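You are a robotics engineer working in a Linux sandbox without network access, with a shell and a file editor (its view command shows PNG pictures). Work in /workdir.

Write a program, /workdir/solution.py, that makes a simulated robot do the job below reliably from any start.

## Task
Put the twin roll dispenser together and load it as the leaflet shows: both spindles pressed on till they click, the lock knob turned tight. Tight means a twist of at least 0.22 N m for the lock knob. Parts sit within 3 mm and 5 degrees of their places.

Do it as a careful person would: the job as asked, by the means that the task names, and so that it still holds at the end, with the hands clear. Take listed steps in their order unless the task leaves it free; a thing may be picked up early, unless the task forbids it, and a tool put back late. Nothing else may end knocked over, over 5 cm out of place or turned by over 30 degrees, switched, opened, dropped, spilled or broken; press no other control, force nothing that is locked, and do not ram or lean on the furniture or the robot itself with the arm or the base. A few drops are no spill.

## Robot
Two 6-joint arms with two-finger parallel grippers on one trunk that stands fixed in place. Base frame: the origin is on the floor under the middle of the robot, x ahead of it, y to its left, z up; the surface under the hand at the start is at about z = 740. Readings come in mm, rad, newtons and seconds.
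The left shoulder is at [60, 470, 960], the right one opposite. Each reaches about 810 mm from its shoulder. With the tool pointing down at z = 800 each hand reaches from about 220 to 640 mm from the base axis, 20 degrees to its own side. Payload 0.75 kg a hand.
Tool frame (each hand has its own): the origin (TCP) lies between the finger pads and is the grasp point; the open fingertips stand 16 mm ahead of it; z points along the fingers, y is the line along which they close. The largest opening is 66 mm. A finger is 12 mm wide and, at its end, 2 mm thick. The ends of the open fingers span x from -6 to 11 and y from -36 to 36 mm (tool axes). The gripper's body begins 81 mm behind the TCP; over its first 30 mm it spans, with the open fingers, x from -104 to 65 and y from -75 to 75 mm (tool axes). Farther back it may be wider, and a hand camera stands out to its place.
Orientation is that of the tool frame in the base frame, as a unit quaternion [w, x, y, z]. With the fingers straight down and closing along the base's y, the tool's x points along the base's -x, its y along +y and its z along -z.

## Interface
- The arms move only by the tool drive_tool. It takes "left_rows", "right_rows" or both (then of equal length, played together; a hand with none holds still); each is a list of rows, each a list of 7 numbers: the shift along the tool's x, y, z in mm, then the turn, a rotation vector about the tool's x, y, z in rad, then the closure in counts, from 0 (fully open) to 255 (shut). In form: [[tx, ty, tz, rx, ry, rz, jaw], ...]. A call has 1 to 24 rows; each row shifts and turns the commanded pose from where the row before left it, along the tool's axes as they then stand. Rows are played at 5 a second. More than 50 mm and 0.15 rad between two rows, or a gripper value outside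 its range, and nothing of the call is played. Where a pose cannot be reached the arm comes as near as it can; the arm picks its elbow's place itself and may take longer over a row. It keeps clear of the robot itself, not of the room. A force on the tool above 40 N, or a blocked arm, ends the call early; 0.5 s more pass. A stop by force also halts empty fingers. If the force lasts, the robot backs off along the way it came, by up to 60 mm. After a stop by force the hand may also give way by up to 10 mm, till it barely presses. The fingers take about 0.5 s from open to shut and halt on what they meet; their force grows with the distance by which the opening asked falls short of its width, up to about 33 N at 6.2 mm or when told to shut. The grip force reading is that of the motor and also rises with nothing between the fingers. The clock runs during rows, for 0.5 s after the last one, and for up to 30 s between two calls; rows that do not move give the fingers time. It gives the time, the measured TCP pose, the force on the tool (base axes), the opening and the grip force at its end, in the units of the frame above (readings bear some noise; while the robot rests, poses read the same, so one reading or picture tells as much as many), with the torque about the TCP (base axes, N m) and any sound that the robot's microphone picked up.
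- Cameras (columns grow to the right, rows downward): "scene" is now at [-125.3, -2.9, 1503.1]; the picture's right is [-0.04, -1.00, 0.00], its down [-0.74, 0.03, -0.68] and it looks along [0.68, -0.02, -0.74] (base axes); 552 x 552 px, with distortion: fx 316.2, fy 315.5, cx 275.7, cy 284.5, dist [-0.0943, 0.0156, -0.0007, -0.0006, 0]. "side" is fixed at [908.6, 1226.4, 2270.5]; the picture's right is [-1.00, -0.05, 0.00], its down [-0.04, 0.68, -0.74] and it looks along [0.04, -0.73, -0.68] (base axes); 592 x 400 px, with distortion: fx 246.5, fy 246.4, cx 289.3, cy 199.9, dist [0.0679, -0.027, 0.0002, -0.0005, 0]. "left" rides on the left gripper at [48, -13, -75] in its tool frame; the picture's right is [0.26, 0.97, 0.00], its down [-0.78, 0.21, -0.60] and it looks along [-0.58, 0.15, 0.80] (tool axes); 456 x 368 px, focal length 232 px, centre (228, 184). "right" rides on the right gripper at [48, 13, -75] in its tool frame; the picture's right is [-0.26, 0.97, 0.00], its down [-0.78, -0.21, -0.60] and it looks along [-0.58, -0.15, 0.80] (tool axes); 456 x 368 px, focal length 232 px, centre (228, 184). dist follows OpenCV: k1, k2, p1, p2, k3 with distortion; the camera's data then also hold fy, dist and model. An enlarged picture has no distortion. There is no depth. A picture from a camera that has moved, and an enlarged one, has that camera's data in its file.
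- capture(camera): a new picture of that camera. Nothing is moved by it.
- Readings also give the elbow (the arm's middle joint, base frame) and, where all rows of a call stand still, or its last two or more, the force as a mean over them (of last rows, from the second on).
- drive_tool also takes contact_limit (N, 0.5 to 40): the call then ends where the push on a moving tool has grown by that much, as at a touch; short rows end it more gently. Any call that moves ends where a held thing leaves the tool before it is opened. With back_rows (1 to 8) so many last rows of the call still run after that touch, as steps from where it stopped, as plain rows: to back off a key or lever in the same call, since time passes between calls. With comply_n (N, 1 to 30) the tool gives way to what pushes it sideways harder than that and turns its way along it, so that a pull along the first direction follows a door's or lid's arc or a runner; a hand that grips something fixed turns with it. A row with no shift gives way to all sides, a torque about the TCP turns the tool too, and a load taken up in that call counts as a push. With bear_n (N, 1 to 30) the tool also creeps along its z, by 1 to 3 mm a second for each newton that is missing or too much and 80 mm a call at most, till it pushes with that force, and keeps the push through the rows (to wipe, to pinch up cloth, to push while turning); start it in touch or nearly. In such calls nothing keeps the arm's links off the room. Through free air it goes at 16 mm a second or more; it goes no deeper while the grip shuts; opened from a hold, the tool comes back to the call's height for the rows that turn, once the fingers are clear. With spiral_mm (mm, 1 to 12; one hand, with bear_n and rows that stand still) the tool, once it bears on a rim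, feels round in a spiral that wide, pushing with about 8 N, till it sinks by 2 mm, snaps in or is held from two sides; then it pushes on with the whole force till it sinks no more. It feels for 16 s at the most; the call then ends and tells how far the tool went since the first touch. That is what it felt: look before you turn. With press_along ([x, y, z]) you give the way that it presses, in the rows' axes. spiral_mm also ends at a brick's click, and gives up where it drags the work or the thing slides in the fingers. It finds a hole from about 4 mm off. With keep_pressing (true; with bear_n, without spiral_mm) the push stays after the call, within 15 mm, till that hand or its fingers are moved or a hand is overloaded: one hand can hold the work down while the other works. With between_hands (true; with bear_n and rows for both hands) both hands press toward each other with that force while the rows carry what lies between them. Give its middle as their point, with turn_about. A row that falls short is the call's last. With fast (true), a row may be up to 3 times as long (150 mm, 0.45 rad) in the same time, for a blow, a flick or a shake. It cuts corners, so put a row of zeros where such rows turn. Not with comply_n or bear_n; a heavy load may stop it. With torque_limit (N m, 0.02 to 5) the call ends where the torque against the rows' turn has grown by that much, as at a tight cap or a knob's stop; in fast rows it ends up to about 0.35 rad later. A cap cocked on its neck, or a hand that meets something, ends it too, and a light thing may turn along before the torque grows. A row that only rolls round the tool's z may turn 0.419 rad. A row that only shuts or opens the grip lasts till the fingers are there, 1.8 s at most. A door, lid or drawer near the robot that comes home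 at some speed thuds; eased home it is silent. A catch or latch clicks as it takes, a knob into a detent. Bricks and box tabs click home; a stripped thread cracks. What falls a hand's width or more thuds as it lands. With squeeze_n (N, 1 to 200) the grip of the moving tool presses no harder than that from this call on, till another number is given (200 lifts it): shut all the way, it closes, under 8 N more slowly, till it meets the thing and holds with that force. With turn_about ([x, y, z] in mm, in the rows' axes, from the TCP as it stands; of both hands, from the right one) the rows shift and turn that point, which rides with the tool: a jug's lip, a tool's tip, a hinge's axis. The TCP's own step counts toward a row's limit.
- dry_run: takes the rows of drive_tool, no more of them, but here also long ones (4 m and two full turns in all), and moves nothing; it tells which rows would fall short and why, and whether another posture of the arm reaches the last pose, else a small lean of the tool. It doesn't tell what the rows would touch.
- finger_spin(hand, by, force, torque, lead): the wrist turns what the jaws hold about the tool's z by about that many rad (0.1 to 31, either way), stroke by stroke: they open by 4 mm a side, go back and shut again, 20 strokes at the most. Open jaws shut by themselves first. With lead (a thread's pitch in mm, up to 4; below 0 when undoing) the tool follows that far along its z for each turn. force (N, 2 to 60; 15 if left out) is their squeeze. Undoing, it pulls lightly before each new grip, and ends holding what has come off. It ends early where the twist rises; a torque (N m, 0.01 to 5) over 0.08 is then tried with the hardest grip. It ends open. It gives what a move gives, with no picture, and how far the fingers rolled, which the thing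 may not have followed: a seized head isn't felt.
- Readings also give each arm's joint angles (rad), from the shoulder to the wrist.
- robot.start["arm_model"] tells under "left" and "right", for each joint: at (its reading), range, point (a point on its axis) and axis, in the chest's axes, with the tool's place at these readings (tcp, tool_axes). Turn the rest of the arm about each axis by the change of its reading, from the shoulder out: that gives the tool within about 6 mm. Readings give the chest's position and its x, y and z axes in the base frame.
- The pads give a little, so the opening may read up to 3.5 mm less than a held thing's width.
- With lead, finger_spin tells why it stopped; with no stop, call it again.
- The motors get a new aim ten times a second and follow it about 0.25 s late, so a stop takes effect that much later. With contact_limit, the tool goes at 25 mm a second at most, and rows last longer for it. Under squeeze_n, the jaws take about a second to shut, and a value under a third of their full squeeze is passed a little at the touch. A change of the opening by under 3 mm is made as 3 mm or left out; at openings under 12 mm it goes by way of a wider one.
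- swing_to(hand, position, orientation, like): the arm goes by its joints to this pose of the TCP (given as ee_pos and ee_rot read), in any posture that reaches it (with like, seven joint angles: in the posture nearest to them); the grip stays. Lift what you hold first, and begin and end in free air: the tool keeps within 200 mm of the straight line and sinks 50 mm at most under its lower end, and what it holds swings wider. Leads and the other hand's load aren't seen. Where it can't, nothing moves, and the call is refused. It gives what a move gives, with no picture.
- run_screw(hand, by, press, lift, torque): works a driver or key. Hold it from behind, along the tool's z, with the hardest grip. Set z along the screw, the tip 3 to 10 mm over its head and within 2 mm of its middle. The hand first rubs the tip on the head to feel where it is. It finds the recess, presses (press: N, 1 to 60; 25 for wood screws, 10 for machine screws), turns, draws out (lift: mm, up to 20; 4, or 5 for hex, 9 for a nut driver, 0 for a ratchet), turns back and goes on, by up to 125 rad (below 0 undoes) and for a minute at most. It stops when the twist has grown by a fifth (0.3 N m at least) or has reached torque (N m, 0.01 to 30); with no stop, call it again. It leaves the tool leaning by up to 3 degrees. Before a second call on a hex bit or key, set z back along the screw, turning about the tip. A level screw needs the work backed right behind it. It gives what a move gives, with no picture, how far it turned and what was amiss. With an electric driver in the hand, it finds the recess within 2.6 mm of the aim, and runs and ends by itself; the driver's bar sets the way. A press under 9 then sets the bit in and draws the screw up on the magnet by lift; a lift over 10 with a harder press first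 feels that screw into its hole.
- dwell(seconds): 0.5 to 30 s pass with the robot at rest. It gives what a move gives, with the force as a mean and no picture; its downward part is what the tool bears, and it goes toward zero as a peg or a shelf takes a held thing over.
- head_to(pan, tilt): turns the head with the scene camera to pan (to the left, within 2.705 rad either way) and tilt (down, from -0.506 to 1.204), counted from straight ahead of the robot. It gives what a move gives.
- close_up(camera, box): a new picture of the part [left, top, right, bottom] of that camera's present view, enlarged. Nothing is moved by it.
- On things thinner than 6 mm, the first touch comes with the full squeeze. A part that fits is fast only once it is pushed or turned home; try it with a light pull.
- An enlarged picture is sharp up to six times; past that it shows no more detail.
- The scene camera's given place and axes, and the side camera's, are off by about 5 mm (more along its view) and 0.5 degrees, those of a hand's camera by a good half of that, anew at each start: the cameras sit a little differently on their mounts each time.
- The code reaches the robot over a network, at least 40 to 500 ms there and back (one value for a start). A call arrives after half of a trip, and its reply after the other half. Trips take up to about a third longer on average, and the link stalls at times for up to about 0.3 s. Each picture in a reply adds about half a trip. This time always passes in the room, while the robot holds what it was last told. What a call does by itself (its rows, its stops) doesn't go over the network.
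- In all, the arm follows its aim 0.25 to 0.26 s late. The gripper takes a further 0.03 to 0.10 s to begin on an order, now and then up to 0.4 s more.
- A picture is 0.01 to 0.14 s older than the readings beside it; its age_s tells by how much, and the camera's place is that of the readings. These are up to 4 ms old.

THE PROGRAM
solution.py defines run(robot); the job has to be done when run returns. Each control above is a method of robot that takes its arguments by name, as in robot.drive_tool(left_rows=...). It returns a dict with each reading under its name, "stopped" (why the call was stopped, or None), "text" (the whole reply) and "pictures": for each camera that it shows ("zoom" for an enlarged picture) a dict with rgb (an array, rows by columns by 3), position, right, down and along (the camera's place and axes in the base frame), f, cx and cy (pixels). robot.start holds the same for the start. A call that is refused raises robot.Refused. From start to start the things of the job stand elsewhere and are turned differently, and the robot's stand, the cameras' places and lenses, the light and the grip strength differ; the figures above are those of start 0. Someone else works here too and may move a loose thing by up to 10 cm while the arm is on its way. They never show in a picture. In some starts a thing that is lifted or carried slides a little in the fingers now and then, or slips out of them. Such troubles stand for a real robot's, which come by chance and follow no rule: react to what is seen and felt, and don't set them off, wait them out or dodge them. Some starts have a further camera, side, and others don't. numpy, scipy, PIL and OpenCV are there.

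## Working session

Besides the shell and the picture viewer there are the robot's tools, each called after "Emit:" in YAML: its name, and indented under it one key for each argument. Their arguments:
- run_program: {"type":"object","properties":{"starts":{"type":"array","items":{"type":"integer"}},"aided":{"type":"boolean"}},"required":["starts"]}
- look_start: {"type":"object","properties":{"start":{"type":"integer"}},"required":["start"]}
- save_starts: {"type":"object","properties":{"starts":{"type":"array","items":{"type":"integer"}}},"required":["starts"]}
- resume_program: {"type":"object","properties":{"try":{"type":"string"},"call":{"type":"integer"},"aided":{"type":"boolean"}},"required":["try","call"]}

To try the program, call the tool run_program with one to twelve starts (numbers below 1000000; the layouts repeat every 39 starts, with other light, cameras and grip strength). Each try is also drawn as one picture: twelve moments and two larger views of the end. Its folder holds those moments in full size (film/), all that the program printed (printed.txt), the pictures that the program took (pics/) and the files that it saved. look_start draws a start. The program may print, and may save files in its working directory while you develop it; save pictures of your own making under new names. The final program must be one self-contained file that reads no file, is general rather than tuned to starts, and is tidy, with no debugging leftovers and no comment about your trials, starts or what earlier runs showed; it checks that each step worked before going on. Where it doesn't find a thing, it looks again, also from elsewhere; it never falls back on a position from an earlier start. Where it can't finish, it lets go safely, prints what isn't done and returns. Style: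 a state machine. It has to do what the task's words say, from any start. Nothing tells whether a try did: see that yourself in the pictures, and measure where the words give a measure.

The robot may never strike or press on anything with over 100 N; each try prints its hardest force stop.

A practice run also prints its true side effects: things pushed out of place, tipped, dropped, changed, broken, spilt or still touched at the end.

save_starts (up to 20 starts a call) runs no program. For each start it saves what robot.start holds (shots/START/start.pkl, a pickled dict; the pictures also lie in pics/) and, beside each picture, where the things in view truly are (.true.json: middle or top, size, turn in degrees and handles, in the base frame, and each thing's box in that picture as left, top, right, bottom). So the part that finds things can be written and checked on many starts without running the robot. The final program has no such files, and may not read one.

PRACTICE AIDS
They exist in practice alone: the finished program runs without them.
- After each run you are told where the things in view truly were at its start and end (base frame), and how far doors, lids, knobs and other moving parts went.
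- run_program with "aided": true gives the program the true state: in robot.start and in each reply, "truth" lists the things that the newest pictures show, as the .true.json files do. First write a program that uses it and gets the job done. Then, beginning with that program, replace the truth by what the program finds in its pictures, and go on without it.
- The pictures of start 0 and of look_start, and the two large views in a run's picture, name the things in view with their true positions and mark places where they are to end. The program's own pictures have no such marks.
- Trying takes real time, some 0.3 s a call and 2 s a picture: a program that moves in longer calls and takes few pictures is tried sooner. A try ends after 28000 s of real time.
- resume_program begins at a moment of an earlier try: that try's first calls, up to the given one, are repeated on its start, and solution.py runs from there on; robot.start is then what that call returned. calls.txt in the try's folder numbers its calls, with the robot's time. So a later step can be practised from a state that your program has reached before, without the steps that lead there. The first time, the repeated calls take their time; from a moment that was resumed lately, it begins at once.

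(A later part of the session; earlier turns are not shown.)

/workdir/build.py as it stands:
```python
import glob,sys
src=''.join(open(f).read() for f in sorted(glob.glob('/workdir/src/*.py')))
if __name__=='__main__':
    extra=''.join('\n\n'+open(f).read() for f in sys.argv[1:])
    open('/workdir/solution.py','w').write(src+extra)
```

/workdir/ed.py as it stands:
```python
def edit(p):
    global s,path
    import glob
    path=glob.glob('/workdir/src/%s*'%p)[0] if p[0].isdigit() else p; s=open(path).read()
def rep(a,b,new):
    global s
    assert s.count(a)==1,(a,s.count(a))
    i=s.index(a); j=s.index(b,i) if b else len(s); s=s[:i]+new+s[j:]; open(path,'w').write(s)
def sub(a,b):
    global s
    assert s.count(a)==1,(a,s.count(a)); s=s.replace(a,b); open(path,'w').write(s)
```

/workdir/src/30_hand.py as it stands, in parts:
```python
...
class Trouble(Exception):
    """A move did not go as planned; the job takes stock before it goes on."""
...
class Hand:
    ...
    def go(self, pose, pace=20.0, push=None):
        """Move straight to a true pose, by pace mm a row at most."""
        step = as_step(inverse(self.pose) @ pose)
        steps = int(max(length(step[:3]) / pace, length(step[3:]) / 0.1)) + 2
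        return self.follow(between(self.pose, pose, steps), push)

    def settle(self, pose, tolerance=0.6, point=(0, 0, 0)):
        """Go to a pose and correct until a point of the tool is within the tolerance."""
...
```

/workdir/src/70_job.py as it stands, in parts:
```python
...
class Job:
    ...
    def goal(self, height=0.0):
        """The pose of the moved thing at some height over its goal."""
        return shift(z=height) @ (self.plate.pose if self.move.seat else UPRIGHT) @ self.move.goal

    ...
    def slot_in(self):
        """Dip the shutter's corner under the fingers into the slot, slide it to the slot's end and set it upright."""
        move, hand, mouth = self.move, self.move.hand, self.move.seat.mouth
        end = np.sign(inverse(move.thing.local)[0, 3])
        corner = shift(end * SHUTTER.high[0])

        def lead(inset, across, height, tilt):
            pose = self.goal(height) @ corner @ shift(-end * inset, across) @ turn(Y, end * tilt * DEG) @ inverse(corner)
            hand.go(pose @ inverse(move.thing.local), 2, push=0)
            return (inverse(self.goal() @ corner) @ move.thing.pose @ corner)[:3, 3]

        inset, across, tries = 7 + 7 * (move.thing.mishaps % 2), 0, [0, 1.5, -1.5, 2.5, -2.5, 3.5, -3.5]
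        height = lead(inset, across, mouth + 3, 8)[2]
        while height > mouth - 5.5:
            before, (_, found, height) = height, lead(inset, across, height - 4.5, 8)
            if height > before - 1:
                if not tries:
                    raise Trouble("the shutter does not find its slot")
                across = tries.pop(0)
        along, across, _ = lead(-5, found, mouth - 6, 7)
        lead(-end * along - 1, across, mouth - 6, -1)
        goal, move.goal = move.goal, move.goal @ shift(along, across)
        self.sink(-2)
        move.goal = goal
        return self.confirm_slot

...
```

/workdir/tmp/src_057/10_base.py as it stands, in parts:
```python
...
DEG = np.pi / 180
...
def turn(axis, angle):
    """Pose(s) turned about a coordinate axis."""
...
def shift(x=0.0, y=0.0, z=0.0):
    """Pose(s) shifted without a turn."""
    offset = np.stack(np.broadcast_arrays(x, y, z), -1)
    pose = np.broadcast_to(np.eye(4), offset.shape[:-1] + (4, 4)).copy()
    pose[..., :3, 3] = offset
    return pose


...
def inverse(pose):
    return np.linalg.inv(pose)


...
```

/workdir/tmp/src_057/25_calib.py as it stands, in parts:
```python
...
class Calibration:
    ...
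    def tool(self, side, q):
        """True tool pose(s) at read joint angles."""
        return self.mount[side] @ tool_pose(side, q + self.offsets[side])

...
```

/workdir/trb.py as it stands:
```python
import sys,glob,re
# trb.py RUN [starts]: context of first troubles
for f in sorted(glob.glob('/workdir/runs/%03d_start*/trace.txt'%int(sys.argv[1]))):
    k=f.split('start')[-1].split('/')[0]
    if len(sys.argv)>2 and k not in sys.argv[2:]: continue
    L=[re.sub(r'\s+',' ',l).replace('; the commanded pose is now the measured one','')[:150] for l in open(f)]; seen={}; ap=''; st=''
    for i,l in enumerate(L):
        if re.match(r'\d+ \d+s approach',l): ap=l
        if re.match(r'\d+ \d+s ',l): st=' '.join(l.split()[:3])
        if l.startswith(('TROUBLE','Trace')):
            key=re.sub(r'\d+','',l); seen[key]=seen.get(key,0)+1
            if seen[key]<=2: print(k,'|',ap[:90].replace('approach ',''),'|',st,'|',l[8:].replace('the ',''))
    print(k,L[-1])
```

```bash
cd /workdir && for s in 125 129 134 137 143 144 145 148; do echo == $s; awk '/slot_in$/{n++} n==1' runs/059_start$s/trace.txt | awk '/recover/{exit} {print}' | sed -E 's/ F \[.*//; s/ +/ /g' | cut -c1-90; done | head -150
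```

```text
== 125
436 870s slot_in
 437 p0 to 22 rel [ 6.2 -1.4 21.9] [-0.2 -7.7 -0.1]
 438 p0 to 18 rel [ 5.6 -1.1 19.3] [-0.3 -7.8 -0.2]
 439 p0 to 15 rel [ 6. -1.5 19.1] [-0.1 -8. -0.3]
 440 p0 to 15 rel [ 6.2 -1.7 19. ] [-0.2 -8.1 -0.2]
 441 p0 to 15 rel [ 6.7 -2.5 19.1] [-0.3 -8.1 -0.3]
 442 p0 to 15 rel [ 6.8 -1.7 19.1] [-0.1 -8.1 -0.3]
 443 p0 to 15 rel [ 7. -2.1 19.3] [-0.3 -8.3 -0.3]
 444 p0 to 15 rel [ 8. -2.5 19.2] [ 0.1 -8. -0.1]
 445 p0 to 15 rel [ 6.8 -0.6 19.5] [-0.4 -8.2 -0.2]
 446 p0 to 15 rel [ 8.3 -3.4 19.4] [ 0.1 -8. 0. ]
TROUBLE the shutter does not find its slot
 slot_in rel [ 8.3 -3.4 19.4] [ 0.1 -8. 0. ]
== 129
454 953s slot_in
 455 p0 to 22 rel [-7.7 0.5 21.8] [0. 7.7 0.2]
 456 p0 to 17 rel [-7.7 0.6 18.1] [-0.1 7.8 0.2]
 457 p0 to 14 rel [-9.5 -0.9 10.6] [-0.5 8.3 0.1]
 458 p0 to 12 rel [ 0.4 2.2 10.9] [-0. 7.1 0.7]
 459 p0 to 7 rel [1.1 2.6 6.9] [-0.2 -1. 0. ]
 460 p0 to -2 rel [1.6 0.3 1. ] [-0. -0.4 0.1]
 461 p0 to -2 rel [1.4 0.2 0.8] [-0. -0.3 0.1]
 462 p5 to -2 rel [2. 1.3 0.5] [ 0.2 -0.3 -0. ]
 slot_in rel [2.2 3.9 0.5] [ 0.2 -0.3 -0. ]
462 970s confirm_slot
 fit back plate ['r', 's'] 0.81 [3.12 1.92 0. ] [ 0. 0. -0.67]
 fit shutter ['r', 's'] 0.55 [-0.77 -0.28 0.26] [-0.08 0.61 0.18]
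 fit shutter ['r', 's'] 0.49 [ 3.21 -0.36 -1.29] [-0.09 -3.78 0.23]
 fit shutter ['r', 's'] 0.26 [ 6.68 0.25 -0.08] [ 0.21 -5.94 0.11]
 fit shutter ['r', 's'] 0.50 [ 0.78 -0.59 -0.19] [-0.12 -0.49 0.42]
 fit shutter ['r', 's'] 0.16 [4.52 0.47 0.99] [ 0.26 -3.78 0.25]
 fit shutter ['r', 's'] 0.55 [-0.77 -0.26 0.24] [-0.06 0.57 0.16]
 fit shutter ['r', 's'] 0.39 [ 3.06 -0.36 -1.53] [-0.1 -3.56 0.2 ]
 fit shutter ['r', 's'] 0.35 [ 5.75 0.17 -0.06] [ 0.13 -4.4 0.11]
 fit shutter ['r', 's'] 0.36 [ 0.42 -0.57 -0.32] [-0.17 -0.39 0.36]
 fit shutter ['r', 's'] 0.14 [7.19 0.28 0.85] [ 0.15 -5.35 0.14]
TROUBLE the shutter does not stand in its slot
 confirm_slot rel [-2.9 1.1 0.8] [0.2 0.3 0.8]
== 134
450 873s slot_in
 451 p0 to 22 rel [-12.5 1.7 22.1] [-0.2 7.9 0. ]
 452 p0 to 18 rel [-12.5 0.4 15.1] [-0.4 8. 0.1]
 453 p0 to 11 rel [-9.5 -0. 12.5] [-0.4 7.7 -0. ]
 454 p0 to 12 rel [-5. 1.2 17.6] [-0.5 6.3 0. ]
 455 p0 to 7 rel [-1.6 0.2 13.4] [-0.2 -1.5 0.1]
 456 p0 to 4 rel [ 6.5 -1.8 11.5] [-0.2 -1.2 -0. ]
 457 p0 to 2 rel [ 4.7 -1.6 7.2] [-0.4 -1. 0.1]
 458 p0 to -2 rel [ 6.4 -1. 3.9] [-0.4 -1.4 0.3]
 459 p0 to -2 rel [ 3.8 -0.7 3.7] [-0.3 -0.9 0.3]
 460 p5 to -1 rel [0.7 0.2 0.3] [-0.2 -0.2 0.2]
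 461 p5 to -2 rel [ 1.4 -0. -0.3] [-0.2 -0.2 0.2]
 slot_in rel [-3.9 1.2 -0.3] [-0.2 -0.2 0.2]
461 895s confirm_slot
 fit back plate ['r', 's'] 0.85 [-2.79 -5.11 0. ] [0. 0. 0.63]
 fit shutter ['r', 's'] 0.96 [-1.21 -5.94 8.24] [-12.49 2.39 0.03]
TROUBLE the shutter does not stand in its slot
 confirm_slot rel [-13.5 -0.3 9. ] [-0.6 12.5 -0.4]
== 137
510 1065s slot_in
 511 p0 to 22 rel [-5.2 -1. 18.9] [-0. 7.7 -0.1]
 512 p0 to 15 rel [-5. -0.7 13.8] [-0.1 8. -0.1]
 513 p0 to 9 rel [-4.8 -0.5 6.6] [ 0.1 8. -0.3]
 514 p0 to 12 rel [1.2 1.5 9.1] [-0. 7.5 -0.1]
 515 p0 to 7 rel [1. 0.8 5.9] [ 0.4 -0.8 -0. ]
 516 p0 to -2 rel [2.2 0.9 2.3] [ 0.7 -0.5 -0.4]
 517 p0 to -2 rel [2.4 0.9 2.1] [ 0.5 -0.4 -0.4]
 518 p5 to -2 rel [3.7 0.2 1. ] [ 0.7 -0.4 -0.7]
 519 p5 to -2 rel [4. 0. 0.6] [ 0.7 -0.4 -0.6]
 520 p10 to -2 rel [ 4. -0.2 0.3] [ 0.6 -0.4 -0.5]
 slot_in rel [4.9 1.3 0.3] [ 0.6 -0.4 -0.5]
520 1085s confirm_slot
 fit back plate ['r', 's'] 0.88 [4.32 0.16 0. ] [ 0. 0. -0.76]
 fit shutter ['r', 's'] 0.81 [-0.32 0.01 0.16] [0.24 0.3 0.02]
TROUBLE the shutter does not stand in its slot
 confirm_slot rel [-0.7 -0.1 0.5] [ 0.8 -0.1 0.2]
== 143
419 796s slot_in
 420 p0 to 22 rel [-7.2 -0.4 21.9] [-0. 8.1 -0.3]
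 421 p0 to 17 rel [-6.2 0.1 18.1] [-0. 7.9 -0.1]
 422 p0 to 14 rel [-5.9 0.1 14.7] [-0. 7.7 -0.1]
 423 p0 to 10 rel [-8.3 0. 10. ] [-0. 8.1 -0.2]
 424 p0 to 12 rel [ 2.7 0.1 12.5] [ 0. 7.5 -0.2]
 425 p0 to 7 rel [2.9 0.4 6.5] [-0.1 -0.9 -0.5]
 426 p0 to -2 rel [-0.3 0.5 0.1] [-0. -0.2 -0.4]
 427 p0 to -2 rel [-0.1 0.4 0.1] [-0. -0.2 -0.4]
 428 p5 to -2 rel [-0.4 0.4 -0. ] [ 0. -0.1 -0.2]
 slot_in rel [ 2. 0.4 -0. ] [ 0. -0.1 -0.2]
428 816s confirm_slot
 fit back plate ['r', 's'] 0.89 [0.95 1.9 0. ] [ 0. 0. -0.41]
 fit shutter ['r', 's'] 0.94 [ 0.08 0.2 -0.47] [-0.23 0.07 -0.03]
TROUBLE the shutter does not stand in its slot
 confirm_slot rel [-0.5 0. -0.5] [-0. 0.1 0.2]
== 144
437 792s slot_in
 438 p0 to 22 rel [-7.2 0.5 20.8] [ 0.1 7.9 -0.1]
 439 p0 to 16 rel [-6.6 0. 19.5] [ 0.1 7.9 -0. ]
 440 p0 to 15 rel [-5.9 -0.3 19.3] [-0. 7.8 -0.1]
 441 p0 to 15 rel [-5.7 -0.5 19.5] [-0. 7.8 -0.1]
 442 p0 to 15 rel [-5.4 -0.3 19.4] [ 0.1 7.7 -0.1]
 443 p0 to 15 rel [-5.4 -0.3 19.5] [ 0.1 7.7 -0.1]
 444 p0 to 15 rel [-5.3 -0.3 19.5] [ 0.1 7.7 -0.1]
 445 p0 to 15 rel [-5.3 -0.4 19.5] [0.1 7.7 0. ]
 446 p0 to 15 rel [-5.2 -0.2 19.5] [ 0.1 7.7 -0.1]
 447 p0 to 15 rel [-5.4 -0.9 19.6] [-0. 7.8 0.4]
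TROUBLE the shutter does not find its slot
 slot_in rel [-5.4 -0.9 19.6] [-0. 7.8 0.4]
== 145
461 1040s slot_in
 462 p0 to 22 rel [ 6.5 -0.2 22. ] [ 0.2 -7.8 -0.1]
 463 p0 to 18 rel [ 6.5 -0.7 18.9] [ 0. -8. 0.1]
 464 p0 to 14 rel [ 5.3 -1.6 15.2] [-0. -8. 0.3]
 465 p0 to 11 rel [ 5.9 -2.3 9.6] [ 0.1 -8.1 0.4]
 466 p0 to 12 rel [-2.8 -1.5 11.8] [ 0.1 -7.2 -0.1]
 467 p0 to 7 rel [-3.6 -1.8 7.1] [ 0.5 0.8 -0.1]
 468 p0 to -2 rel [-0.2 -0.2 0.2] [ 0.3 0.3 -0. ]
 469 p0 to -2 rel [-0.3 -0.2 0.2] [ 0.3 0.3 -0. ]
 470 p5 to -2 rel [-0.3 -0.1 0.2] [ 0.3 0.3 -0. ]
 471 p10 to -2 rel [-0.3 -0.1 0.1] [ 0.2 0.2 -0.1]
 472 p15 to -2 rel [-0.6 0.2 -0. ] [ 0.4 0.4 -0. ]
 slot_in rel [-3.1 -1.2 -0. ] [ 0.4 0.4 -0. ]
472 1063s confirm_slot
 fit back plate ['r', 's'] 0.71 [0.45 2.04 0. ] [ 0. 0. -0.3]
 fit shutter ['r', 's'] 0.90 [-0.32 -0.21 -0.18] [-0.63 0.16 0.03]
TROUBLE the shutter does not stand in its slot
 confirm_slot rel [-0.1 -2.1 -0.2] [ 0.1 -0.2 0.3]
== 148
456 856s slot_in
 457 p0 to 22 rel [-5.7 1.3 19.3] [-0.3 7.8 -0.4]
 458 p0 to 15 rel [-6.6 2.4 19.3] [ 0.1 8. -0.3]
 459 p0 to 15 rel [-6.4 2.2 18.8] [ 0.1 8.2 -0.3]
 460 p0 to 14 rel [-6.7 3. 18.7] [ 0.1 8.3 -0.3]
 461 p0 to 14 rel [-7.1 3. 18.9] [-0. 8.4 -0.5]
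 462 p0 to 14 rel [-7.9 3.7 18.3] [ 0.3 8.2 -0. ]
 463 p0 to 14 rel [-7.1 1.7 18.8] [0.6 8.3 0. ]
 464 p0 to 14 rel [-6.1 6.7 14.1] [0.1 8. 0.1]
 465 p0 to 10 rel [-5.1 6.7 9.5] [ 0.1 8. -0.2]
 466 p0 to 12 rel [8.4 6.6 9.2] [-0.5 6.7 -0.2]
 467 p0 to 7 rel [8.8 7.2 6.6] [ 0. -0.8 -0.2]
 468 p0 to -2 rel [-0.2 2.2 -0.7] [-0. 0.1 0. ]
 slot_in rel [ 8. 8.7 -0.7] [-0. 0.1 0. ]
468 879s confirm_slot
 fit back plate ['r', 's'] 0.73 [-0.23 0.05 0. ] [0. 0. 0.12]
 fit shutter ['r', 's'] 0.91 [-0.24 0.31 0.22] [0.13 0.2 0.11]
TROUBLE the shutter does not stand in its slot
 confirm_slot rel [ 7.7 8.6 -0.5] [-0.2 0.2 0. ]
```

```bash
cd /workdir && cat > e.py <<'E'
from ed import *
edit('70')
rep('''        def lead(inset, across, height, tilt):''','''        lead(-end * along - 1''','''        def tool(inset, across, height, tilt):
            place = self.goal(height) @ corner @ shift(-end * inset, across) @ turn(Y, end * tilt * DEG)
            return place @ inverse(move.thing.local @ corner)

        def lead(*aim):
            hand.go(tool(*aim), 2, push=0)
            return (inverse(self.goal() @ corner) @ move.thing.pose @ corner)[:3, 3]

        inset = 7 + 7 * (move.thing.mishaps % 2)
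        for offset in (0, 1.7, -1.7, 0, 3, -3):
            height, stalls = lead(inset, offset, mouth + 5, 8)[2], 0
            hand.settle(tool(inset, offset, mouth + 5, 8), 1.0, (move.thing.local @ corner)[:3, 3])
            while height > mouth - 5.5 and stalls < 2:
                before, (_, across, height) = height, lead(inset, offset, height - 4.5, 8)
                stalls += height > before - 1
            if stalls < 2 and abs(across) < 5:
                along, across, height = lead(-5, across, mouth - 7, 7)
                if height < mouth - 2:
                    break
        else:
            raise Trouble("the shutter does not find its slot")
''')
E
python3 e.py && sed -n '/def slot_in/,/def press/p' src/70_job.py && python3 build.py dev.py && cat hook.py | wc -c
```

```text
    def slot_in(self):
        """Dip the shutter's corner under the fingers into the slot, slide it to the slot's end and set it upright."""
        move, hand, mouth = self.move, self.move.hand, self.move.seat.mouth
        end = np.sign(inverse(move.thing.local)[0, 3])
        corner = shift(end * SHUTTER.high[0])

        def tool(inset, across, height, tilt):
            place = self.goal(height) @ corner @ shift(-end * inset, across) @ turn(Y, end * tilt * DEG)
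            return place @ inverse(move.thing.local @ corner)

        def lead(*aim):
            hand.go(tool(*aim), 2, push=0)
            return (inverse(self.goal() @ corner) @ move.thing.pose @ corner)[:3, 3]

        inset = 7 + 7 * (move.thing.mishaps % 2)
        for offset in (0, 1.7, -1.7, 0, 3, -3):
            height, stalls = lead(inset, offset, mouth + 5, 8)[2], 0
            hand.settle(tool(inset, offset, mouth + 5, 8), 1.0, (move.thing.local @ corner)[:3, 3])
            while height > mouth - 5.5 and stalls < 2:
                before, (_, across, height) = height, lead(inset, offset, height - 4.5, 8)
                stalls += height > before - 1
            if stalls < 2 and abs(across) < 5:
                along, across, height = lead(-5, across, mouth - 7, 7)
                if height < mouth - 2:
                    break
        else:
            raise Trouble("the shutter does not find its slot")
        lead(-end * along - 1, across, mouth - 6, -1)
        goal, move.goal = move.goal, move.goal @ shift(along, across)
        self.sink(-2)
        move.goal = goal
        return self.confirm_slot

    def confirm_slot(self):
        """See that the shutter's lower edge is all the way down in the slot before it is let go."""
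        felt = self.height()
        self.inspect()
        corners = np.outer((-1, 1), SHUTTER.high * (1, 0, 0))
        misses = carry(inverse(self.goal()) @ self.move.thing.pose, corners) - corners
        if felt > 5 or (abs(misses) > (7, 3.5, 7)).any():
            raise Trouble("the shutter does not stand in its slot")
        return self.release

    def press(self):
0
```

```bash
cd /workdir && cat > e.py <<'E'
from ed import *
edit('70')
sub('''            height, stalls = lead(inset, offset, mouth + 5, 8)[2], 0
            hand.settle(tool(inset, offset, mouth + 5, 8), 1.0, (move.thing.local @ corner)[:3, 3])
''','''            lead(inset, offset, mouth + 5, 8)
            hand.settle(tool(inset, offset, mouth + 5, 8), 1.0, (move.thing.local @ corner)[:3, 3])
            height, stalls = mouth + 5, 0
''')
E
python3 e.py && python3 build.py dev.py && cp -r src tmp/src_060
```

```text
(no output)
```

Emit:
run_program:
  starts: [125,129,134,137,138,142,143,144,145,146,147,148]
  aided: true

```text
start 125: the program ran to its end; ended at 1281 s after 643 calls; force stops 0; side effects: none; picture: runs/060_start125/film.png
truly, at the start (base frame, mm): back plate middle [538.0, -211.0, 811.0], turned 81.0 degrees; dispenser cover middle [523.0, -522.0, 805.0], turned 97.0 degrees; shutter middle [355.0, -356.0, 793.0], turned -87.0 degrees; brake ring middle [368.0, 192.0, 745.0], turned -138.0 degrees; pink toilet roll middle [475.0, 47.0, 789.0], turned -161.0 degrees; brake ring middle [294.0, -8.0, 745.0], turned 168.0 degrees; pink toilet roll middle [489.0, 243.0, 789.0], turned 107.0 degrees; lock knob middle [285.0, -388.0, 751.0], turned -46.0 degrees; roll spindle middle [343.0, 319.0, 758.0], turned -118.0 degrees; roll spindle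 middle [360.0, -237.0, 758.0], turned 149.0 degrees; slotted block middle [355.0, -356.0, 754.0], turned -87.0 degrees
truly, at the end (base frame, mm): back plate middle [345.0, -71.0, 811.0], turned 92.0 degrees; dispenser cover middle [346.0, -71.0, 809.0], turned 92.0 degrees; shutter middle [405.0, -22.0, 789.0], turned 92.0 degrees; brake ring middle [348.0, -134.0, 749.0], turned 60.0 degrees; pink toilet roll middle [346.0, -9.0, 803.0], turned -132.0 degrees; brake ring middle [343.0, -9.0, 749.0], turned -116.0 degrees; pink toilet roll middle [347.0, -136.0, 803.0], turned -12.0 degrees; lock knob middle [345.0, -71.0, 886.0], turned -65.0 degrees; roll spindle middle [347.0, -134.0, 796.0], turned -162.0 degrees; roll spindle middle [343.0, -8.0, 796.0], turned -165.0 degrees; slotted block middle [355.0, -356.0, 754.0], turned -88.0 degrees
end 643 calls 1280s sim 1187s real seated 9

start 129: the program ran to its end; ended at 1312 s after 664 calls; force stops 0; side effects: none; picture: runs/060_start129/film.png
truly, at the start (base frame, mm): back plate middle [494.0, -78.0, 811.0], turned -89.0 degrees; dispenser cover middle [511.0, -462.0, 805.0], turned -79.0 degrees; shutter middle [364.0, -320.0, 793.0], turned -88.0 degrees; brake ring middle [288.0, 151.0, 745.0], turned -76.0 degrees; pink toilet roll middle [447.0, 161.0, 789.0], turned 165.0 degrees; brake ring middle [338.0, -5.0, 745.0], turned 23.0 degrees; pink toilet roll middle [401.0, 340.0, 789.0], turned 94.0 degrees; lock knob middle [287.0, -318.0, 751.0], turned -95.0 degrees; roll spindle middle [332.0, -136.0, 758.0], turned 168.0 degrees; roll spindle middle [582.0, 329.0, 758.0], turned -162.0 degrees; slotted block middle [364.0, -320.0, 754.0], turned -88.0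 degrees; dispenser leaflet middle [758.0, -55.0, 873.0], turned -105.0 degrees
truly, at the end (base frame, mm): back plate middle [344.0, -25.0, 811.0], turned -90.0 degrees; dispenser cover middle [344.0, -25.0, 809.0], turned -90.0 degrees; shutter middle [282.0, -71.0, 789.0], turned 90.0 degrees; brake ring middle [343.0, 38.0, 749.0], turned -29.0 degrees; pink toilet roll middle [345.0, 37.0, 803.0], turned -125.0 degrees; brake ring middle [344.0, -88.0, 749.0], turned -156.0 degrees; pink toilet roll middle [346.0, -88.0, 803.0], turned 50.0 degrees; lock knob middle [344.0, -25.0, 886.0], turned 151.0 degrees; roll spindle middle [344.0, -88.0, 796.0], turned -46.0 degrees; roll spindle middle [343.0, 38.0, 796.0], turned 92.0 degrees
end 664 calls 1311s sim 1206s real seated 9

start 134: the program ran to its end; ended at 1815 s after 785 calls; force stops 0; side effects: dp shutter on the floor; picture: runs/060_start134/film.png
truly, at the start (base frame, mm): back plate middle [443.0, -13.0, 811.0], turned 178.0 degrees; dispenser cover middle [518.0, -378.0, 805.0], turned -179.0 degrees; shutter middle [445.0, -214.0, 793.0], turned -66.0 degrees; brake ring middle [327.0, 138.0, 745.0], turned -63.0 degrees; pink toilet roll middle [562.0, 170.0, 789.0], turned -27.0 degrees; brake ring middle [433.0, 214.0, 745.0], turned -161.0 degrees; pink toilet roll middle [666.0, 418.0, 789.0], turned 162.0 degrees; lock knob middle [401.0, -127.0, 751.0], turned 180.0 degrees; roll spindle middle [526.0, 336.0, 758.0], turned -30.0 degrees; roll spindle middle [311.0, 343.0, 758.0], turned 148.0 degrees; slotted block middle [445.0, -214.0, 754.0], turned -66.0 degrees
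truly, at the end (base frame, mm): back plate middle [360.0, 46.0, 811.0], turned -102.0 degrees; dispenser cover middle [518.0, -378.0, 805.0], turned -179.0 degrees; shutter middle [272.0, -137.0, 2.0], turned 148.0 degrees; brake ring middle [372.0, 107.0, 749.0], turned 105.0 degrees; pink toilet roll middle [350.0, -17.0, 803.0], turned -36.0 degrees; brake ring middle [348.0, -16.0, 749.0], turned -82.0 degrees; pink toilet roll middle [370.0, 109.0, 803.0], turned -86.0 degrees; lock knob middle [452.0, 420.0, 751.0], turned 121.0 degrees; roll spindle middle [372.0, 108.0, 796.0], turned 64.0 degrees; roll spindle middle [347.0, -16.0, 796.0], turned 180.0 degrees
TROUBLE the right hand did not get to its aim
TROUBLE the right hand did not get to its aim
TROUBLE the right hand did not get to its aim
TROUBLE the right hand did not get to its aim
end 785 calls 1815s sim 1642s real seated 6

start 137: the program ran to its end; ended at 1674 s after 850 calls; force stops 6, the hardest at 40 N; side effects: none; picture: runs/060_start137/film.png
truly, at the start (base frame, mm): back plate middle [511.0, -123.0, 811.0], turned -77.0 degrees; dispenser cover middle [518.0, -461.0, 805.0], turned 107.0 degrees; shutter middle [361.0, -355.0, 793.0], turned -90.0 degrees; brake ring middle [335.0, 243.0, 745.0], turned 111.0 degrees; pink toilet roll middle [318.0, -56.0, 789.0], turned 171.0 degrees; brake ring middle [551.0, 102.0, 745.0], turned 121.0 degrees; pink toilet roll middle [612.0, 290.0, 789.0], turned 178.0 degrees; lock knob middle [277.0, -245.0, 751.0], turned -54.0 degrees; roll spindle middle [440.0, 144.0, 758.0], turned -138.0 degrees; roll spindle middle [641.0, 188.0, 758.0], turned 2.0 degrees; slotted block middle [361.0, -355.0, 754.0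], turned -90.0 degrees
truly, at the end (base frame, mm): back plate middle [501.0, -197.0, 811.0], turned 168.0 degrees; dispenser cover middle [502.0, -196.0, 809.0], turned 168.0 degrees; shutter middle [469.0, -127.0, 789.0], turned 168.0 degrees; brake ring middle [563.0, -210.0, 749.0], turned -87.0 degrees; pink toilet roll middle [439.0, -185.0, 803.0], turned 130.0 degrees; brake ring middle [440.0, -184.0, 749.0], turned 64.0 degrees; pink toilet roll middle [562.0, -208.0, 803.0], turned -8.0 degrees; lock knob middle [501.0, -197.0, 886.0], turned -80.0 degrees; roll spindle middle [440.0, -184.0, 796.0], turned 115.0 degrees; roll spindle middle [563.0, -210.0, 796.0], turned -18.0 degrees; slotted block middle [362.0, -355.0, 754.0], turned -89.0 degrees
TROUBLE the right hand was stopped: stopped in row 16 (right hand): the force on the tool passed its limit at 40 N (the readings are from after the stop); the commanded pose is now the measured one
TROUBLE the right hand was stopped: stopped in row 12 (right hand): the force on the tool passed its limit at 40 N (the readings are from after the stop); the commanded pose is now the measured one
TROUBLE the right hand was stopped: stopped in row 12 (right hand): the force on the tool passed its limit at 40 N (the readings are from after the stop); the commanded pose is now the measured one
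TROUBLE the right hand was stopped: stopped in row 16 (right hand): the force on the tool passed its limit at 40 N (the readings are from after the stop); the commanded pose is now the measured one
end 850 calls 1672s sim 1572s real seated 9

start 138: the program ran to its end; ended at 1396 s after 675 calls; force stops 0; side effects: none; picture: runs/060_start138/film.png
truly, at the start (base frame, mm): back plate middle [469.0, -53.0, 811.0], turned -95.0 degrees; dispenser cover middle [576.0, -412.0, 805.0], turned 150.0 degrees; shutter middle [355.0, -336.0, 793.0], turned -78.0 degrees; brake ring middle [299.0, 17.0, 745.0], turned -75.0 degrees; pink toilet roll middle [489.0, 199.0, 789.0], turned -90.0 degrees; brake ring middle [449.0, 373.0, 745.0], turned -79.0 degrees; pink toilet roll middle [629.0, 300.0, 789.0], turned 5.0 degrees; lock knob middle [267.0, -330.0, 751.0], turned 71.0 degrees; roll spindle middle [616.0, -104.0, 758.0], turned -45.0 degrees; roll spindle middle [366.0, 187.0, 758.0], turned -170.0 degrees; slotted block middle [355.0, -336.0, 754.0], turned -78.0 degrees
truly, at the end (base frame, mm): back plate middle [348.0, -28.0, 811.0], turned -93.0 degrees; dispenser cover middle [348.0, -28.0, 809.0], turned -93.0 degrees; shutter middle [284.0, -70.0, 789.0], turned 87.0 degrees; brake ring middle [345.0, -91.0, 749.0], turned 101.0 degrees; pink toilet roll middle [347.0, -91.0, 803.0], turned -153.0 degrees; brake ring middle [351.0, 36.0, 749.0], turned -140.0 degrees; pink toilet roll middle [354.0, 36.0, 803.0], turned 4.0 degrees; lock knob middle [348.0, -28.0, 886.0], turned 129.0 degrees; roll spindle middle [344.0, -91.0, 796.0], turned -136.0 degrees; roll spindle middle [351.0, 35.0, 796.0], turned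 38.0 degrees
end 675 calls 1394s sim 1255s real seated 9

start 142: the program ran to its end; ended at 1576 s after 817 calls; force stops 0; side effects: none; picture: runs/060_start142/film.png
truly, at the start (base frame, mm): back plate middle [371.0, -174.0, 811.0], turned 7.0 degrees; dispenser cover middle [552.0, -532.0, 805.0], turned 106.0 degrees; shutter middle [333.0, -370.0, 793.0], turned -120.0 degrees; brake ring middle [505.0, -5.0, 745.0], turned -119.0 degrees; pink toilet roll middle [359.0, 143.0, 789.0], turned -79.0 degrees; brake ring middle [228.0, 22.0, 745.0], turned 138.0 degrees; pink toilet roll middle [645.0, 301.0, 789.0], turned -26.0 degrees; lock knob middle [271.0, -488.0, 751.0], turned 88.0 degrees; roll spindle middle [335.0, 19.0, 758.0], turned -41.0 degrees; roll spindle middle [505.0, 272.0, 758.0], turned 23.0 degrees; slotted block middle [333.0, -370.0, 754.0], turned -120.0 degrees
truly, at the end (base frame, mm): back plate middle [327.0, 29.0, 811.0], turned -97.0 degrees; dispenser cover middle [327.0, 29.0, 809.0], turned -97.0 degrees; shutter middle [259.0, -10.0, 789.0], turned 83.0 degrees; brake ring middle [320.0, -33.0, 749.0], turned -18.0 degrees; pink toilet roll middle [320.0, -32.0, 803.0], turned 11.0 degrees; brake ring middle [334.0, 91.0, 749.0], turned -20.0 degrees; pink toilet roll middle [333.0, 91.0, 803.0], turned 102.0 degrees; lock knob middle [327.0, 29.0, 886.0], turned 174.0 degrees; roll spindle middle [334.0, 92.0, 796.0], turned -11.0 degrees; roll spindle middle [320.0, -33.0, 796.0], turned 164.0 degrees; slotted block middle [332.0, -369.0, 754.0], turned -120.0 degrees
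TROUBLE the lock knob does not catch the thread
TROUBLE the lock knob does not catch the thread
end 817 calls 1575s sim 1464s real seated 9

start 143: the program ran to its end; ended at 1217 s after 638 calls; force stops 0; side effects: none; picture: runs/060_start143/film.png
truly, at the start (base frame, mm): back plate middle [442.0, -33.0, 811.0], turned -176.0 degrees; dispenser cover middle [567.0, -362.0, 805.0], turned -22.0 degrees; shutter middle [294.0, -207.0, 793.0], turned -76.0 degrees; brake ring middle [371.0, 420.0, 745.0], turned 135.0 degrees; pink toilet roll middle [503.0, 170.0, 789.0], turned 25.0 degrees; brake ring middle [288.0, 188.0, 745.0], turned -45.0 degrees; pink toilet roll middle [549.0, 493.0, 789.0], turned -44.0 degrees; lock knob middle [278.0, -389.0, 751.0], turned 134.0 degrees; roll spindle middle [374.0, 167.0, 758.0], turned -111.0 degrees; roll spindle middle [662.0, 283.0, 758.0], turned -10.0 degrees; slotted block middle [294.0, -207.0, 754.0], turned -76.0 degrees
truly, at the end (base frame, mm): back plate middle [376.0, -7.0, 811.0], turned -117.0 degrees; dispenser cover middle [376.0, -6.0, 809.0], turned -117.0 degrees; shutter middle [301.0, -21.0, 789.0], turned -117.0 degrees; brake ring middle [348.0, -64.0, 749.0], turned 122.0 degrees; pink toilet roll middle [350.0, -64.0, 803.0], turned 85.0 degrees; brake ring middle [405.0, 49.0, 749.0], turned 3.0 degrees; pink toilet roll middle [406.0, 51.0, 803.0], turned -180.0 degrees; lock knob middle [376.0, -7.0, 886.0], turned -169.0 degrees; roll spindle middle [348.0, -64.0, 796.0], turned -27.0 degrees; roll spindle middle [405.0, 49.0, 796.0], turned 160.0 degrees
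end 638 calls 1216s sim 1178s real seated 9

start 144: the program ran to its end; ended at 1194 s after 659 calls; force stops 0; side effects: none; picture: runs/060_start144/film.png
truly, at the start (base frame, mm): back plate middle [459.0, -49.0, 811.0], turned -107.0 degrees; dispenser cover middle [649.0, -397.0, 805.0], turned -167.0 degrees; shutter middle [434.0, -288.0, 793.0], turned -69.0 degrees; brake ring middle [384.0, 374.0, 745.0], turned 25.0 degrees; pink toilet roll middle [476.0, 184.0, 789.0], turned -172.0 degrees; brake ring middle [619.0, 199.0, 745.0], turned 174.0 degrees; pink toilet roll middle [610.0, 357.0, 789.0], turned -30.0 degrees; lock knob middle [301.0, -391.0, 751.0], turned 178.0 degrees; roll spindle middle [289.0, -5.0, 758.0], turned -130.0 degrees; roll spindle middle [276.0, 143.0, 758.0], turned -125.0 degrees; slotted block middle [434.0, -288.0, 754.0], turned -69.0 degrees
truly, at the end (base frame, mm): back plate middle [348.0, -33.0, 811.0], turned -97.0 degrees; dispenser cover middle [349.0, -33.0, 809.0], turned -97.0 degrees; shutter middle [281.0, -71.0, 789.0], turned -97.0 degrees; brake ring middle [340.0, -95.0, 749.0], turned 77.0 degrees; pink toilet roll middle [340.0, -95.0, 803.0], turned 137.0 degrees; brake ring middle [356.0, 29.0, 749.0], turned 47.0 degrees; pink toilet roll middle [357.0, 30.0, 803.0], turned 65.0 degrees; lock knob middle [348.0, -33.0, 886.0], turned -111.0 degrees; roll spindle middle [340.0, -96.0, 796.0], turned -119.0 degrees; roll spindle middle [356.0, 29.0, 796.0], turned 99.0 degrees
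end 659 calls 1194s sim 1141s real seated 9

start 145: the program ran to its end; ended at 609 s after 249 calls; force stops 0; side effects: none; picture: runs/060_start145/film.png
truly, at the start (base frame, mm): back plate middle [478.0, -28.0, 811.0], turned 166.0 degrees; dispenser cover middle [479.0, -290.0, 805.0], turned -95.0 degrees; shutter middle [311.0, -246.0, 793.0], turned -91.0 degrees; brake ring middle [310.0, 151.0, 745.0], turned -152.0 degrees; pink toilet roll middle [514.0, 186.0, 789.0], turned -77.0 degrees; brake ring middle [283.0, 443.0, 745.0], turned 98.0 degrees; pink toilet roll middle [683.0, 378.0, 789.0], turned 112.0 degrees; roll spindle middle [518.0, 320.0, 758.0], turned -33.0 degrees; roll spindle middle [369.0, 338.0, 758.0], turned -173.0 degrees; slotted block middle [311.0, -246.0, 754.0], turned -91.0 degrees; dispenser leaflet middle [773.0, 31.0, 873.0], turned -99.0 degrees
truly, at the end (base frame, mm): back plate middle [391.0, 476.0, 818.0], turned -129.0 degrees; dispenser cover middle [479.0, -290.0, 805.0], turned -95.0 degrees; shutter middle [311.0, -246.0, 793.0], turned -91.0 degrees; brake ring middle [310.0, 151.0, 745.0], turned -152.0 degrees; pink toilet roll middle [520.0, 199.0, 789.0], turned -82.0 degrees; brake ring middle [284.0, 443.0, 745.0], turned 98.0 degrees; pink toilet roll middle [717.0, 303.0, 789.0], turned 128.0 degrees; roll spindle middle [518.0, 320.0, 758.0], turned -33.0 degrees; roll spindle middle [430.0, 525.0, 800.0], turned -157.0 degrees
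TROUBLE the back plate does not show
TROUBLE the back plate does not show
TROUBLE the back plate does not show
TROUBLE the back plate does not show
end 249 calls 609s sim 623s real seated 0

start 146: the program ran to its end; ended at 1168 s after 657 calls; force stops 0; side effects: none; picture: runs/060_start146/film.png
truly, at the start (base frame, mm): back plate middle [515.0, -49.0, 811.0], turned 89.0 degrees; dispenser cover middle [588.0, -405.0, 805.0], turned -15.0 degrees; shutter middle [388.0, -337.0, 793.0], turned -107.0 degrees; brake ring middle [331.0, 55.0, 745.0], turned 132.0 degrees; pink toilet roll middle [512.0, 214.0, 789.0], turned 20.0 degrees; brake ring middle [287.0, 356.0, 745.0], turned 105.0 degrees; pink toilet roll middle [649.0, 403.0, 789.0], turned -22.0 degrees; lock knob middle [425.0, -237.0, 751.0], turned 146.0 degrees; roll spindle middle [436.0, 387.0, 758.0], turned 125.0 degrees; roll spindle middle [309.0, 183.0, 758.0], turned -112.0 degrees; slotted block middle [388.0, -337.0, 754.0], turned -107.0 degrees
truly, at the end (base frame, mm): back plate middle [358.0, -18.0, 811.0], turned -81.0 degrees; dispenser cover middle [357.0, -18.0, 809.0], turned -81.0 degrees; shutter middle [302.0, -73.0, 789.0], turned 99.0 degrees; brake ring middle [367.0, -81.0, 749.0], turned 51.0 degrees; pink toilet roll middle [370.0, -80.0, 803.0], turned -151.0 degrees; brake ring middle [348.0, 45.0, 749.0], turned 100.0 degrees; pink toilet roll middle [347.0, 42.0, 803.0], turned -173.0 degrees; lock knob middle [358.0, -18.0, 886.0], turned -52.0 degrees; roll spindle middle [348.0, 44.0, 796.0], turned 6.0 degrees; roll spindle middle [368.0, -80.0, 796.0], turned -52.0 degrees
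end 657 calls 1167s sim 1143s real seated 9

start 147: the program ran to its end; ended at 1157 s after 632 calls; force stops 0; side effects: none; picture: runs/060_start147/film.png
truly, at the start (base frame, mm): back plate middle [544.0, -135.0, 811.0], turned -78.0 degrees; dispenser cover middle [541.0, -506.0, 805.0], turned 90.0 degrees; shutter middle [338.0, -298.0, 793.0], turned -73.0 degrees; brake ring middle [375.0, 321.0, 745.0], turned -79.0 degrees; pink toilet roll middle [509.0, 163.0, 789.0], turned 87.0 degrees; brake ring middle [366.0, 229.0, 745.0], turned -143.0 degrees; pink toilet roll middle [590.0, 333.0, 789.0], turned 3.0 degrees; lock knob middle [378.0, -391.0, 751.0], turned -14.0 degrees; roll spindle middle [387.0, 74.0, 758.0], turned 139.0 degrees; roll spindle middle [385.0, -156.0, 758.0], turned -116.0 degrees; slotted block middle [338.0, -298.0, 754.0], turned -73.0 degrees
truly, at the end (base frame, mm): back plate middle [388.0, -43.0, 811.0], turned -88.0 degrees; dispenser cover middle [387.0, -42.0, 809.0], turned -88.0 degrees; shutter middle [328.0, -91.0, 789.0], turned -88.0 degrees; brake ring middle [390.0, -106.0, 749.0], turned 148.0 degrees; pink toilet roll middle [390.0, -103.0, 803.0], turned -86.0 degrees; brake ring middle [385.0, 21.0, 749.0], turned -158.0 degrees; pink toilet roll middle [386.0, 19.0, 803.0], turned 78.0 degrees; lock knob middle [388.0, -43.0, 886.0], turned 12.0 degrees; roll spindle middle [386.0, 20.0, 796.0], turned 114.0 degrees; roll spindle middle [390.0, -106.0, 796.0], turned -27.0 degrees
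end 632 calls 1157s sim 1123s real seated 9

start 148: the program ran to its end; ended at 1281 s after 686 calls; force stops 0; side effects: none; picture: runs/060_start148/film.png
truly, at the start (base frame, mm): back plate middle [523.0, -200.0, 811.0], turned 120.0 degrees; dispenser cover middle [486.0, -520.0, 805.0], turned -168.0 degrees; shutter middle [283.0, -299.0, 793.0], turned -88.0 degrees; brake ring middle [402.0, 181.0, 745.0], turned -115.0 degrees; pink toilet roll middle [585.0, 103.0, 789.0], turned -53.0 degrees; brake ring middle [335.0, 284.0, 745.0], turned 20.0 degrees; pink toilet roll middle [658.0, 331.0, 789.0], turned 163.0 degrees; lock knob middle [288.0, -394.0, 751.0], turned -117.0 degrees; roll spindle middle [303.0, -146.0, 758.0], turned -125.0 degrees; roll spindle middle [388.0, 64.0, 758.0], turned -41.0 degrees; slotted block middle [283.0, -299.0, 754.0], turned -88.0 degrees
truly, at the end (base frame, mm): back plate middle [343.0, -81.0, 811.0], turned 91.0 degrees; dispenser cover middle [343.0, -80.0, 809.0], turned 91.0 degrees; shutter middle [403.0, -33.0, 789.0], turned 91.0 degrees; brake ring middle [341.0, -18.0, 749.0], turned -178.0 degrees; pink toilet roll middle [340.0, -18.0, 803.0], turned -148.0 degrees; brake ring middle [344.0, -144.0, 749.0], turned -39.0 degrees; pink toilet roll middle [342.0, -143.0, 803.0], turned -169.0 degrees; lock knob middle [343.0, -81.0, 886.0], turned -179.0 degrees; roll spindle middle [344.0, -144.0, 796.0], turned -44.0 degrees; roll spindle middle [341.0, -18.0, 796.0], turned 24.0 degrees
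TROUBLE the shutter does not stand in its slot
end 686 calls 1281s sim 1216s real seated 9
```

```bash
cd /workdir; python3 trb.py 60 | cut -c1-230; python3 brief.py 60 134 | cut -c1-330; python3 brief.py 60 145 | cut -c1-330; sed -n '/ 1[0-9][0-9]s check/,$p' runs/060_start145/trace.txt | head -70 | cut -c1-150
```

```text
125 end 643 calls 1280s sim 1187s real seated 9 
129 end 664 calls 1311s sim 1206s real seated 9 
134 | 413 786s shutter right seat cost 1.1 pitch 0->0 rise 0  | 434 832s slot_in | shutter does not find its slot 
134 | 413 786s shutter right seat cost 1.1 pitch 0->0 rise 0  | 514 1031s slot_in | shutter does not find its slot 
134 | 413 786s shutter right seat cost 1.1 pitch 0->0 rise 0  | 617 1271s slot_in | right hand did not get to its aim 
134 | 413 786s shutter right seat cost 1.1 pitch 0->0 rise 0  | 628 1301s transport | right hand did not get to its aim 
134 end 785 calls 1815s sim 1642s real seated 6 
137 | 173 366s spindle left seat cost 1.1 pitch 44->45 rise 0  | 192 405s enter | spindle does not find its way on 
137 | 173 366s spindle left seat cost 1.1 pitch 44->45 rise 0  | 267 524s enter | spindle does not find its way on 
137 | 512 976s back plate right spot [ 465. -120.] cost 2.1 pitch 40->40 rise 0  | 527 1014s transport | right hand was stopped: stopped in row 11 (right hand): force on tool passed its limit at 40 N (readings are from after st
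137 | 512 976s back plate right spot [ 465. -120.] cost 2.1 pitch 40->40 rise 0  | 528 1017s survey | right hand was stopped: stopped in row 5 (right hand): force on tool passed its limit at 40 N (readings are from after sto
137 | 512 976s back plate right spot [ 465. -120.] cost 2.1 pitch 40->40 rise 0  | 530 1025s survey | right hand was stopped: stopped in row 16 (right hand): force on tool passed its limit at 40 N (readings are from after st
137 end 850 calls 1672s sim 1572s real seated 9 
138 end 675 calls 1394s sim 1255s real seated 9 
142 | 581 1105s lock knob right seat cost 2.1 pitch 0->0 rise 0  | 604 1153s thread | lock knob does not catch thread 
142 | 581 1105s lock knob right seat cost 2.1 pitch 0->0 rise 0  | 639 1232s thread | lock knob does not catch thread 
142 end 817 calls 1575s sim 1464s real seated 9 
143 end 638 calls 1216s sim 1178s real seated 9 
144 end 659 calls 1194s sim 1141s real seated 9 
145 | 117 288s spindle left seat cost 2.7 pitch 46->45 rise 0  | 130 328s align | spindle does not show in hand 
145 | 151 368s spindle left seat cost 1.8 pitch 56->35 rise 0  | 165 417s align | left hand was stopped: stopped in row 5 (left hand): held thing left tool 
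145 | 179 441s spindle left seat cost 0.1 pitch 1->4 rise 0  | 191 478s align | back plate is no longer where it was 
145 | 179 441s spindle left seat cost 0.1 pitch 1->4 rise 0  | 193 478s survey | back plate does not show 
145 | 179 441s spindle left seat cost 0.1 pitch 1->4 rise 0  | 199 490s survey | back plate does not show 
145 end 249 calls 609s sim 623s real seated 0 
146 end 657 calls 1167s sim 1143s real seated 9 
147 end 632 calls 1157s sim 1123s real seated 9 
148 | 422 800s shutter right seat cost 1.0 pitch 0->0 rise 0  | 459 874s confirm_slot | shutter does not stand in its slot 
148 end 686 calls 1281s sim 1216s real seated 9 
== 060_start134

58  ring L [555. 645.] 3.0 0->0:
83  knob L [450. 420.] 6.9 40->40:
110  plate R [360. 45.] 3.1 19->19:
140  spindle L 1.9 15->75:..
178  spindle L [390. 563.] 4.8 5->5:
203  spindle L 1.6 44->45:..
241  ring L 0.3 0->0 rise 6:..
287  ring L 0.5 0->0 rise 6:..
333  roll L 1.0 0->0 rise 26:..
370  roll L 1.3 0->0 rise 26:..
413  shutter R 1.1 0->0:.......................... <<TROUBLE the shutter does not find its slot>>.............................. <<TROUBLE the shutter does not find its slot>>. <<TROUBLE the right hand did not get to its aim>> <<TROUBLE the right hand did not get to its aim>> <<TROUBLE the right hand did not get to its aim>> <<TR
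== 060_start145
 search
87  plate R [390. 30.] 16.4 19->19:
117  spindle L 2.7 46->45: <<TROUBLE the spindle does not show in the hand>>
151  spindle L 1.8 56->35: <<TROUBLE the left hand was stopped: stopped in row 5 (left hand): the h>>
179  spindle L 0.1 1->4: <<TROUBLE the back plate is no longer where it was>> <<TROUBLE the back plate does not show>> <<TROUBLE the back plate does not show>> <<TROUBLE the back plate does not show>> <<TROUBLE the back plate does not show>> <<TROUBLE the back plate does not show>> <<TROUBLE the back plate does not show>> <<TROU
```

```bash
cd /workdir && sed -n '/^117 .*approach/,/^199 /p' runs/060_start145/trace.txt | sed -E 's/ +/ /g' | cut -c1-150; ls runs/060_start145 | grep '^v_' | sort -t_ -k2 -n | tr '\n' ' '
```

```text
117 288s approach spindle left seat cost 2.7 pitch 46->45 rise 0
 fit spindle ['l', 's'] 0.60 [-0.52 -0.76 0. ] [0. 0. 0.05]
122 305s grip
 w 34.30
128 317s transport
130 328s align
 fit back plate ['l', 's'] 0.87 [ 3.99 -5.97 0. ] [ 0. 0. -0.04]
 fit spindle ['l', 's'] 0.28 [ 1.14 -2.76 -3.62] [ 4.02 0.97 -0.06]
 fit spindle ['l', 's'] 0.27 [ 0.69 -0.06 -0.74] [3.24 0.85 0.01]
 fit spindle ['l', 's'] 0.29 [ 1.65 -5.95 -5.55] [ 4.59 0.93 -0.09]
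 fit spindle ['l', 's'] 0.26 [ 0.76 -0.59 1.53] [-1.54 0. 0.13]
 fit spindle ['l', 's'] 0.18 [ 1.32 -6.66 -3.06] [-0.91 -0.14 -0.01]
 fit spindle ['l', 's'] 0.27 [ 1.26 -3.04 6.18] [ 3.55 0.85 -0.05]
 fit spindle ['l', 's'] 0.27 [ 1.13 -2.11 8.54] [0.17 0.25 0.05]
 fit spindle ['l', 's'] 0.30 [ 1.72 -5.44 4.07] [ 5.44 0.98 -0.1 ]
 fit spindle ['l', 's'] 0.27 [ 1.05 -1.8 10.81] [-3.47 -0.39 0.09]
 fit spindle ['l', 's'] 0.13 [ 1.18 -5.93 1.88] [-0.14 0.05 -0.03]
TROUBLE the spindle does not show in the hand
 align rel [-7.3 -4.4 47.8] [-0.3 0.3 -0.4] F [-4.05, 3.1, 1.49] w 32.00
132 328s recover
132 328s survey
 fit lock knob ['s'] None [0. 0. 0.] [ 0. 0. -0.]
138 337s check
138 337s choose
138 337s transport
140 350s lower
 141 p0 to 0 rel [-14.6 -1.3 -0.7] [-0.3 0.3 0.1] F [-5.64, -1.24, 4.42] w 30.40
 142 p0 to 0 rel [-14.2 -0.2 -0.5] [-0.1 0.5 0.2] F [-5.7, -2.64, 23.21] w 30.00
142 354s release
 143 p0 to -1 rel [-14.5 -0.3 -0.4] [-0.1 0.4 0.1] F [-2.07, -1.19, 10.61] w 30.00
144 357s survey
 fit spindle ['s'] 0.71 [-0.62 11.89 0. ] [-0. 0. 2.45]
 fit lock knob ['s'] None [0. 0. 0.] [ 0. 0. -0.]
151 368s check
151 368s choose
151 368s approach spindle left seat cost 1.8 pitch 56->35 rise 0
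 fit spindle ['l', 's'] 0.68 [0.28 0.24 0. ] [-0. 0. 0.32]
155 383s grip
 w 34.30
161 395s transport
165 417s align
 fit back plate ['l', 's'] 0.93 [0.02 0.06 0. ] [ 0. 0. -0.03]
 fit spindle ['l', 's'] 0.74 [ 2.07 1.52 -0.55] [ 1.58 -2.4 -0.03]
 ! 169 stopped in row 5 (left hand): the held thing left the tool; the commanded pose is now the measured one heard: snap | stopped in row 5 (left han
TROUBLE the left hand was stopped: stopped in row 5 (left hand): the held thing left the tool; the commanded pose is now the measured one
 align rel [ 1.5 -3.3 27.7] [-0.8 -0.2 0. ] F [-0.82, 0.38, 5.53] w 0.00
169 423s recover
171 427s survey
 fit back plate ['s'] 0.90 [ 3.43 -3.33 0. ] [ 0. 0. -0.67]
 fit spindle ['s'] 0.08 [ 1.75 -4.27 0.04] [-0.06 -0.16 5.75]
 fit lock knob ['s'] None [0. 0. 0.] [ 0. 0. -0.]
179 441s check
179 441s choose
179 441s approach spindle left seat cost 0.1 pitch 1->4 rise 0
 fit spindle ['l', 's'] 0.67 [5.23 1.02 2.34] [ 1.45 -9.94 0.22]
184 459s grip
 w 33.90
189 470s transport
191 478s align
 fit back plate ['l', 's'] 0.07 [-0.12 -0.71 0. ] [ 0. 0. -0.27]
TROUBLE the back plate is no longer where it was
 align rel [ 2.3 3.3 44.5] [ 0.5 -0.5 -0.5] F [8.01, -8.06, -4.42] w 33.90
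193 478s recover
193 478s survey
 fit roll ['s'] 0.08 [-2.68 -0.24 0. ] [ 0. 0. -0.]
 fit roll ['s'] 0.89 [ 6.26 13.11 0. ] [0. 0. 0.]
 fit shutter ['s'] 0.89 [-2.6 1.49 -0.05] [-0.07 -2.45 0.31]
 fit back plate ['s'] 0.07 [2.63 0.94 0. ] [ 0. 0. -0.42]
TROUBLE the back plate does not show
199 490s recover
v_61_left.jpg v_63_left.jpg v_65_left.jpg v_67_left.jpg v_73_left.jpg v_79_right.jpg v_81_right.jpg v_83_right.jpg v_91_right.jpg v_92_scene.jpg v_121_left.jpg v_122_scene.jpg v_131_left.jpg v_132_scene.jpg v_154_left.jpg v_155_scene.jpg v_166_left.jpg v_167_scene.jpg v_183_left.jpg v_184_scene.jpg v_192_left.jpg v_193_scene.jpg 
```

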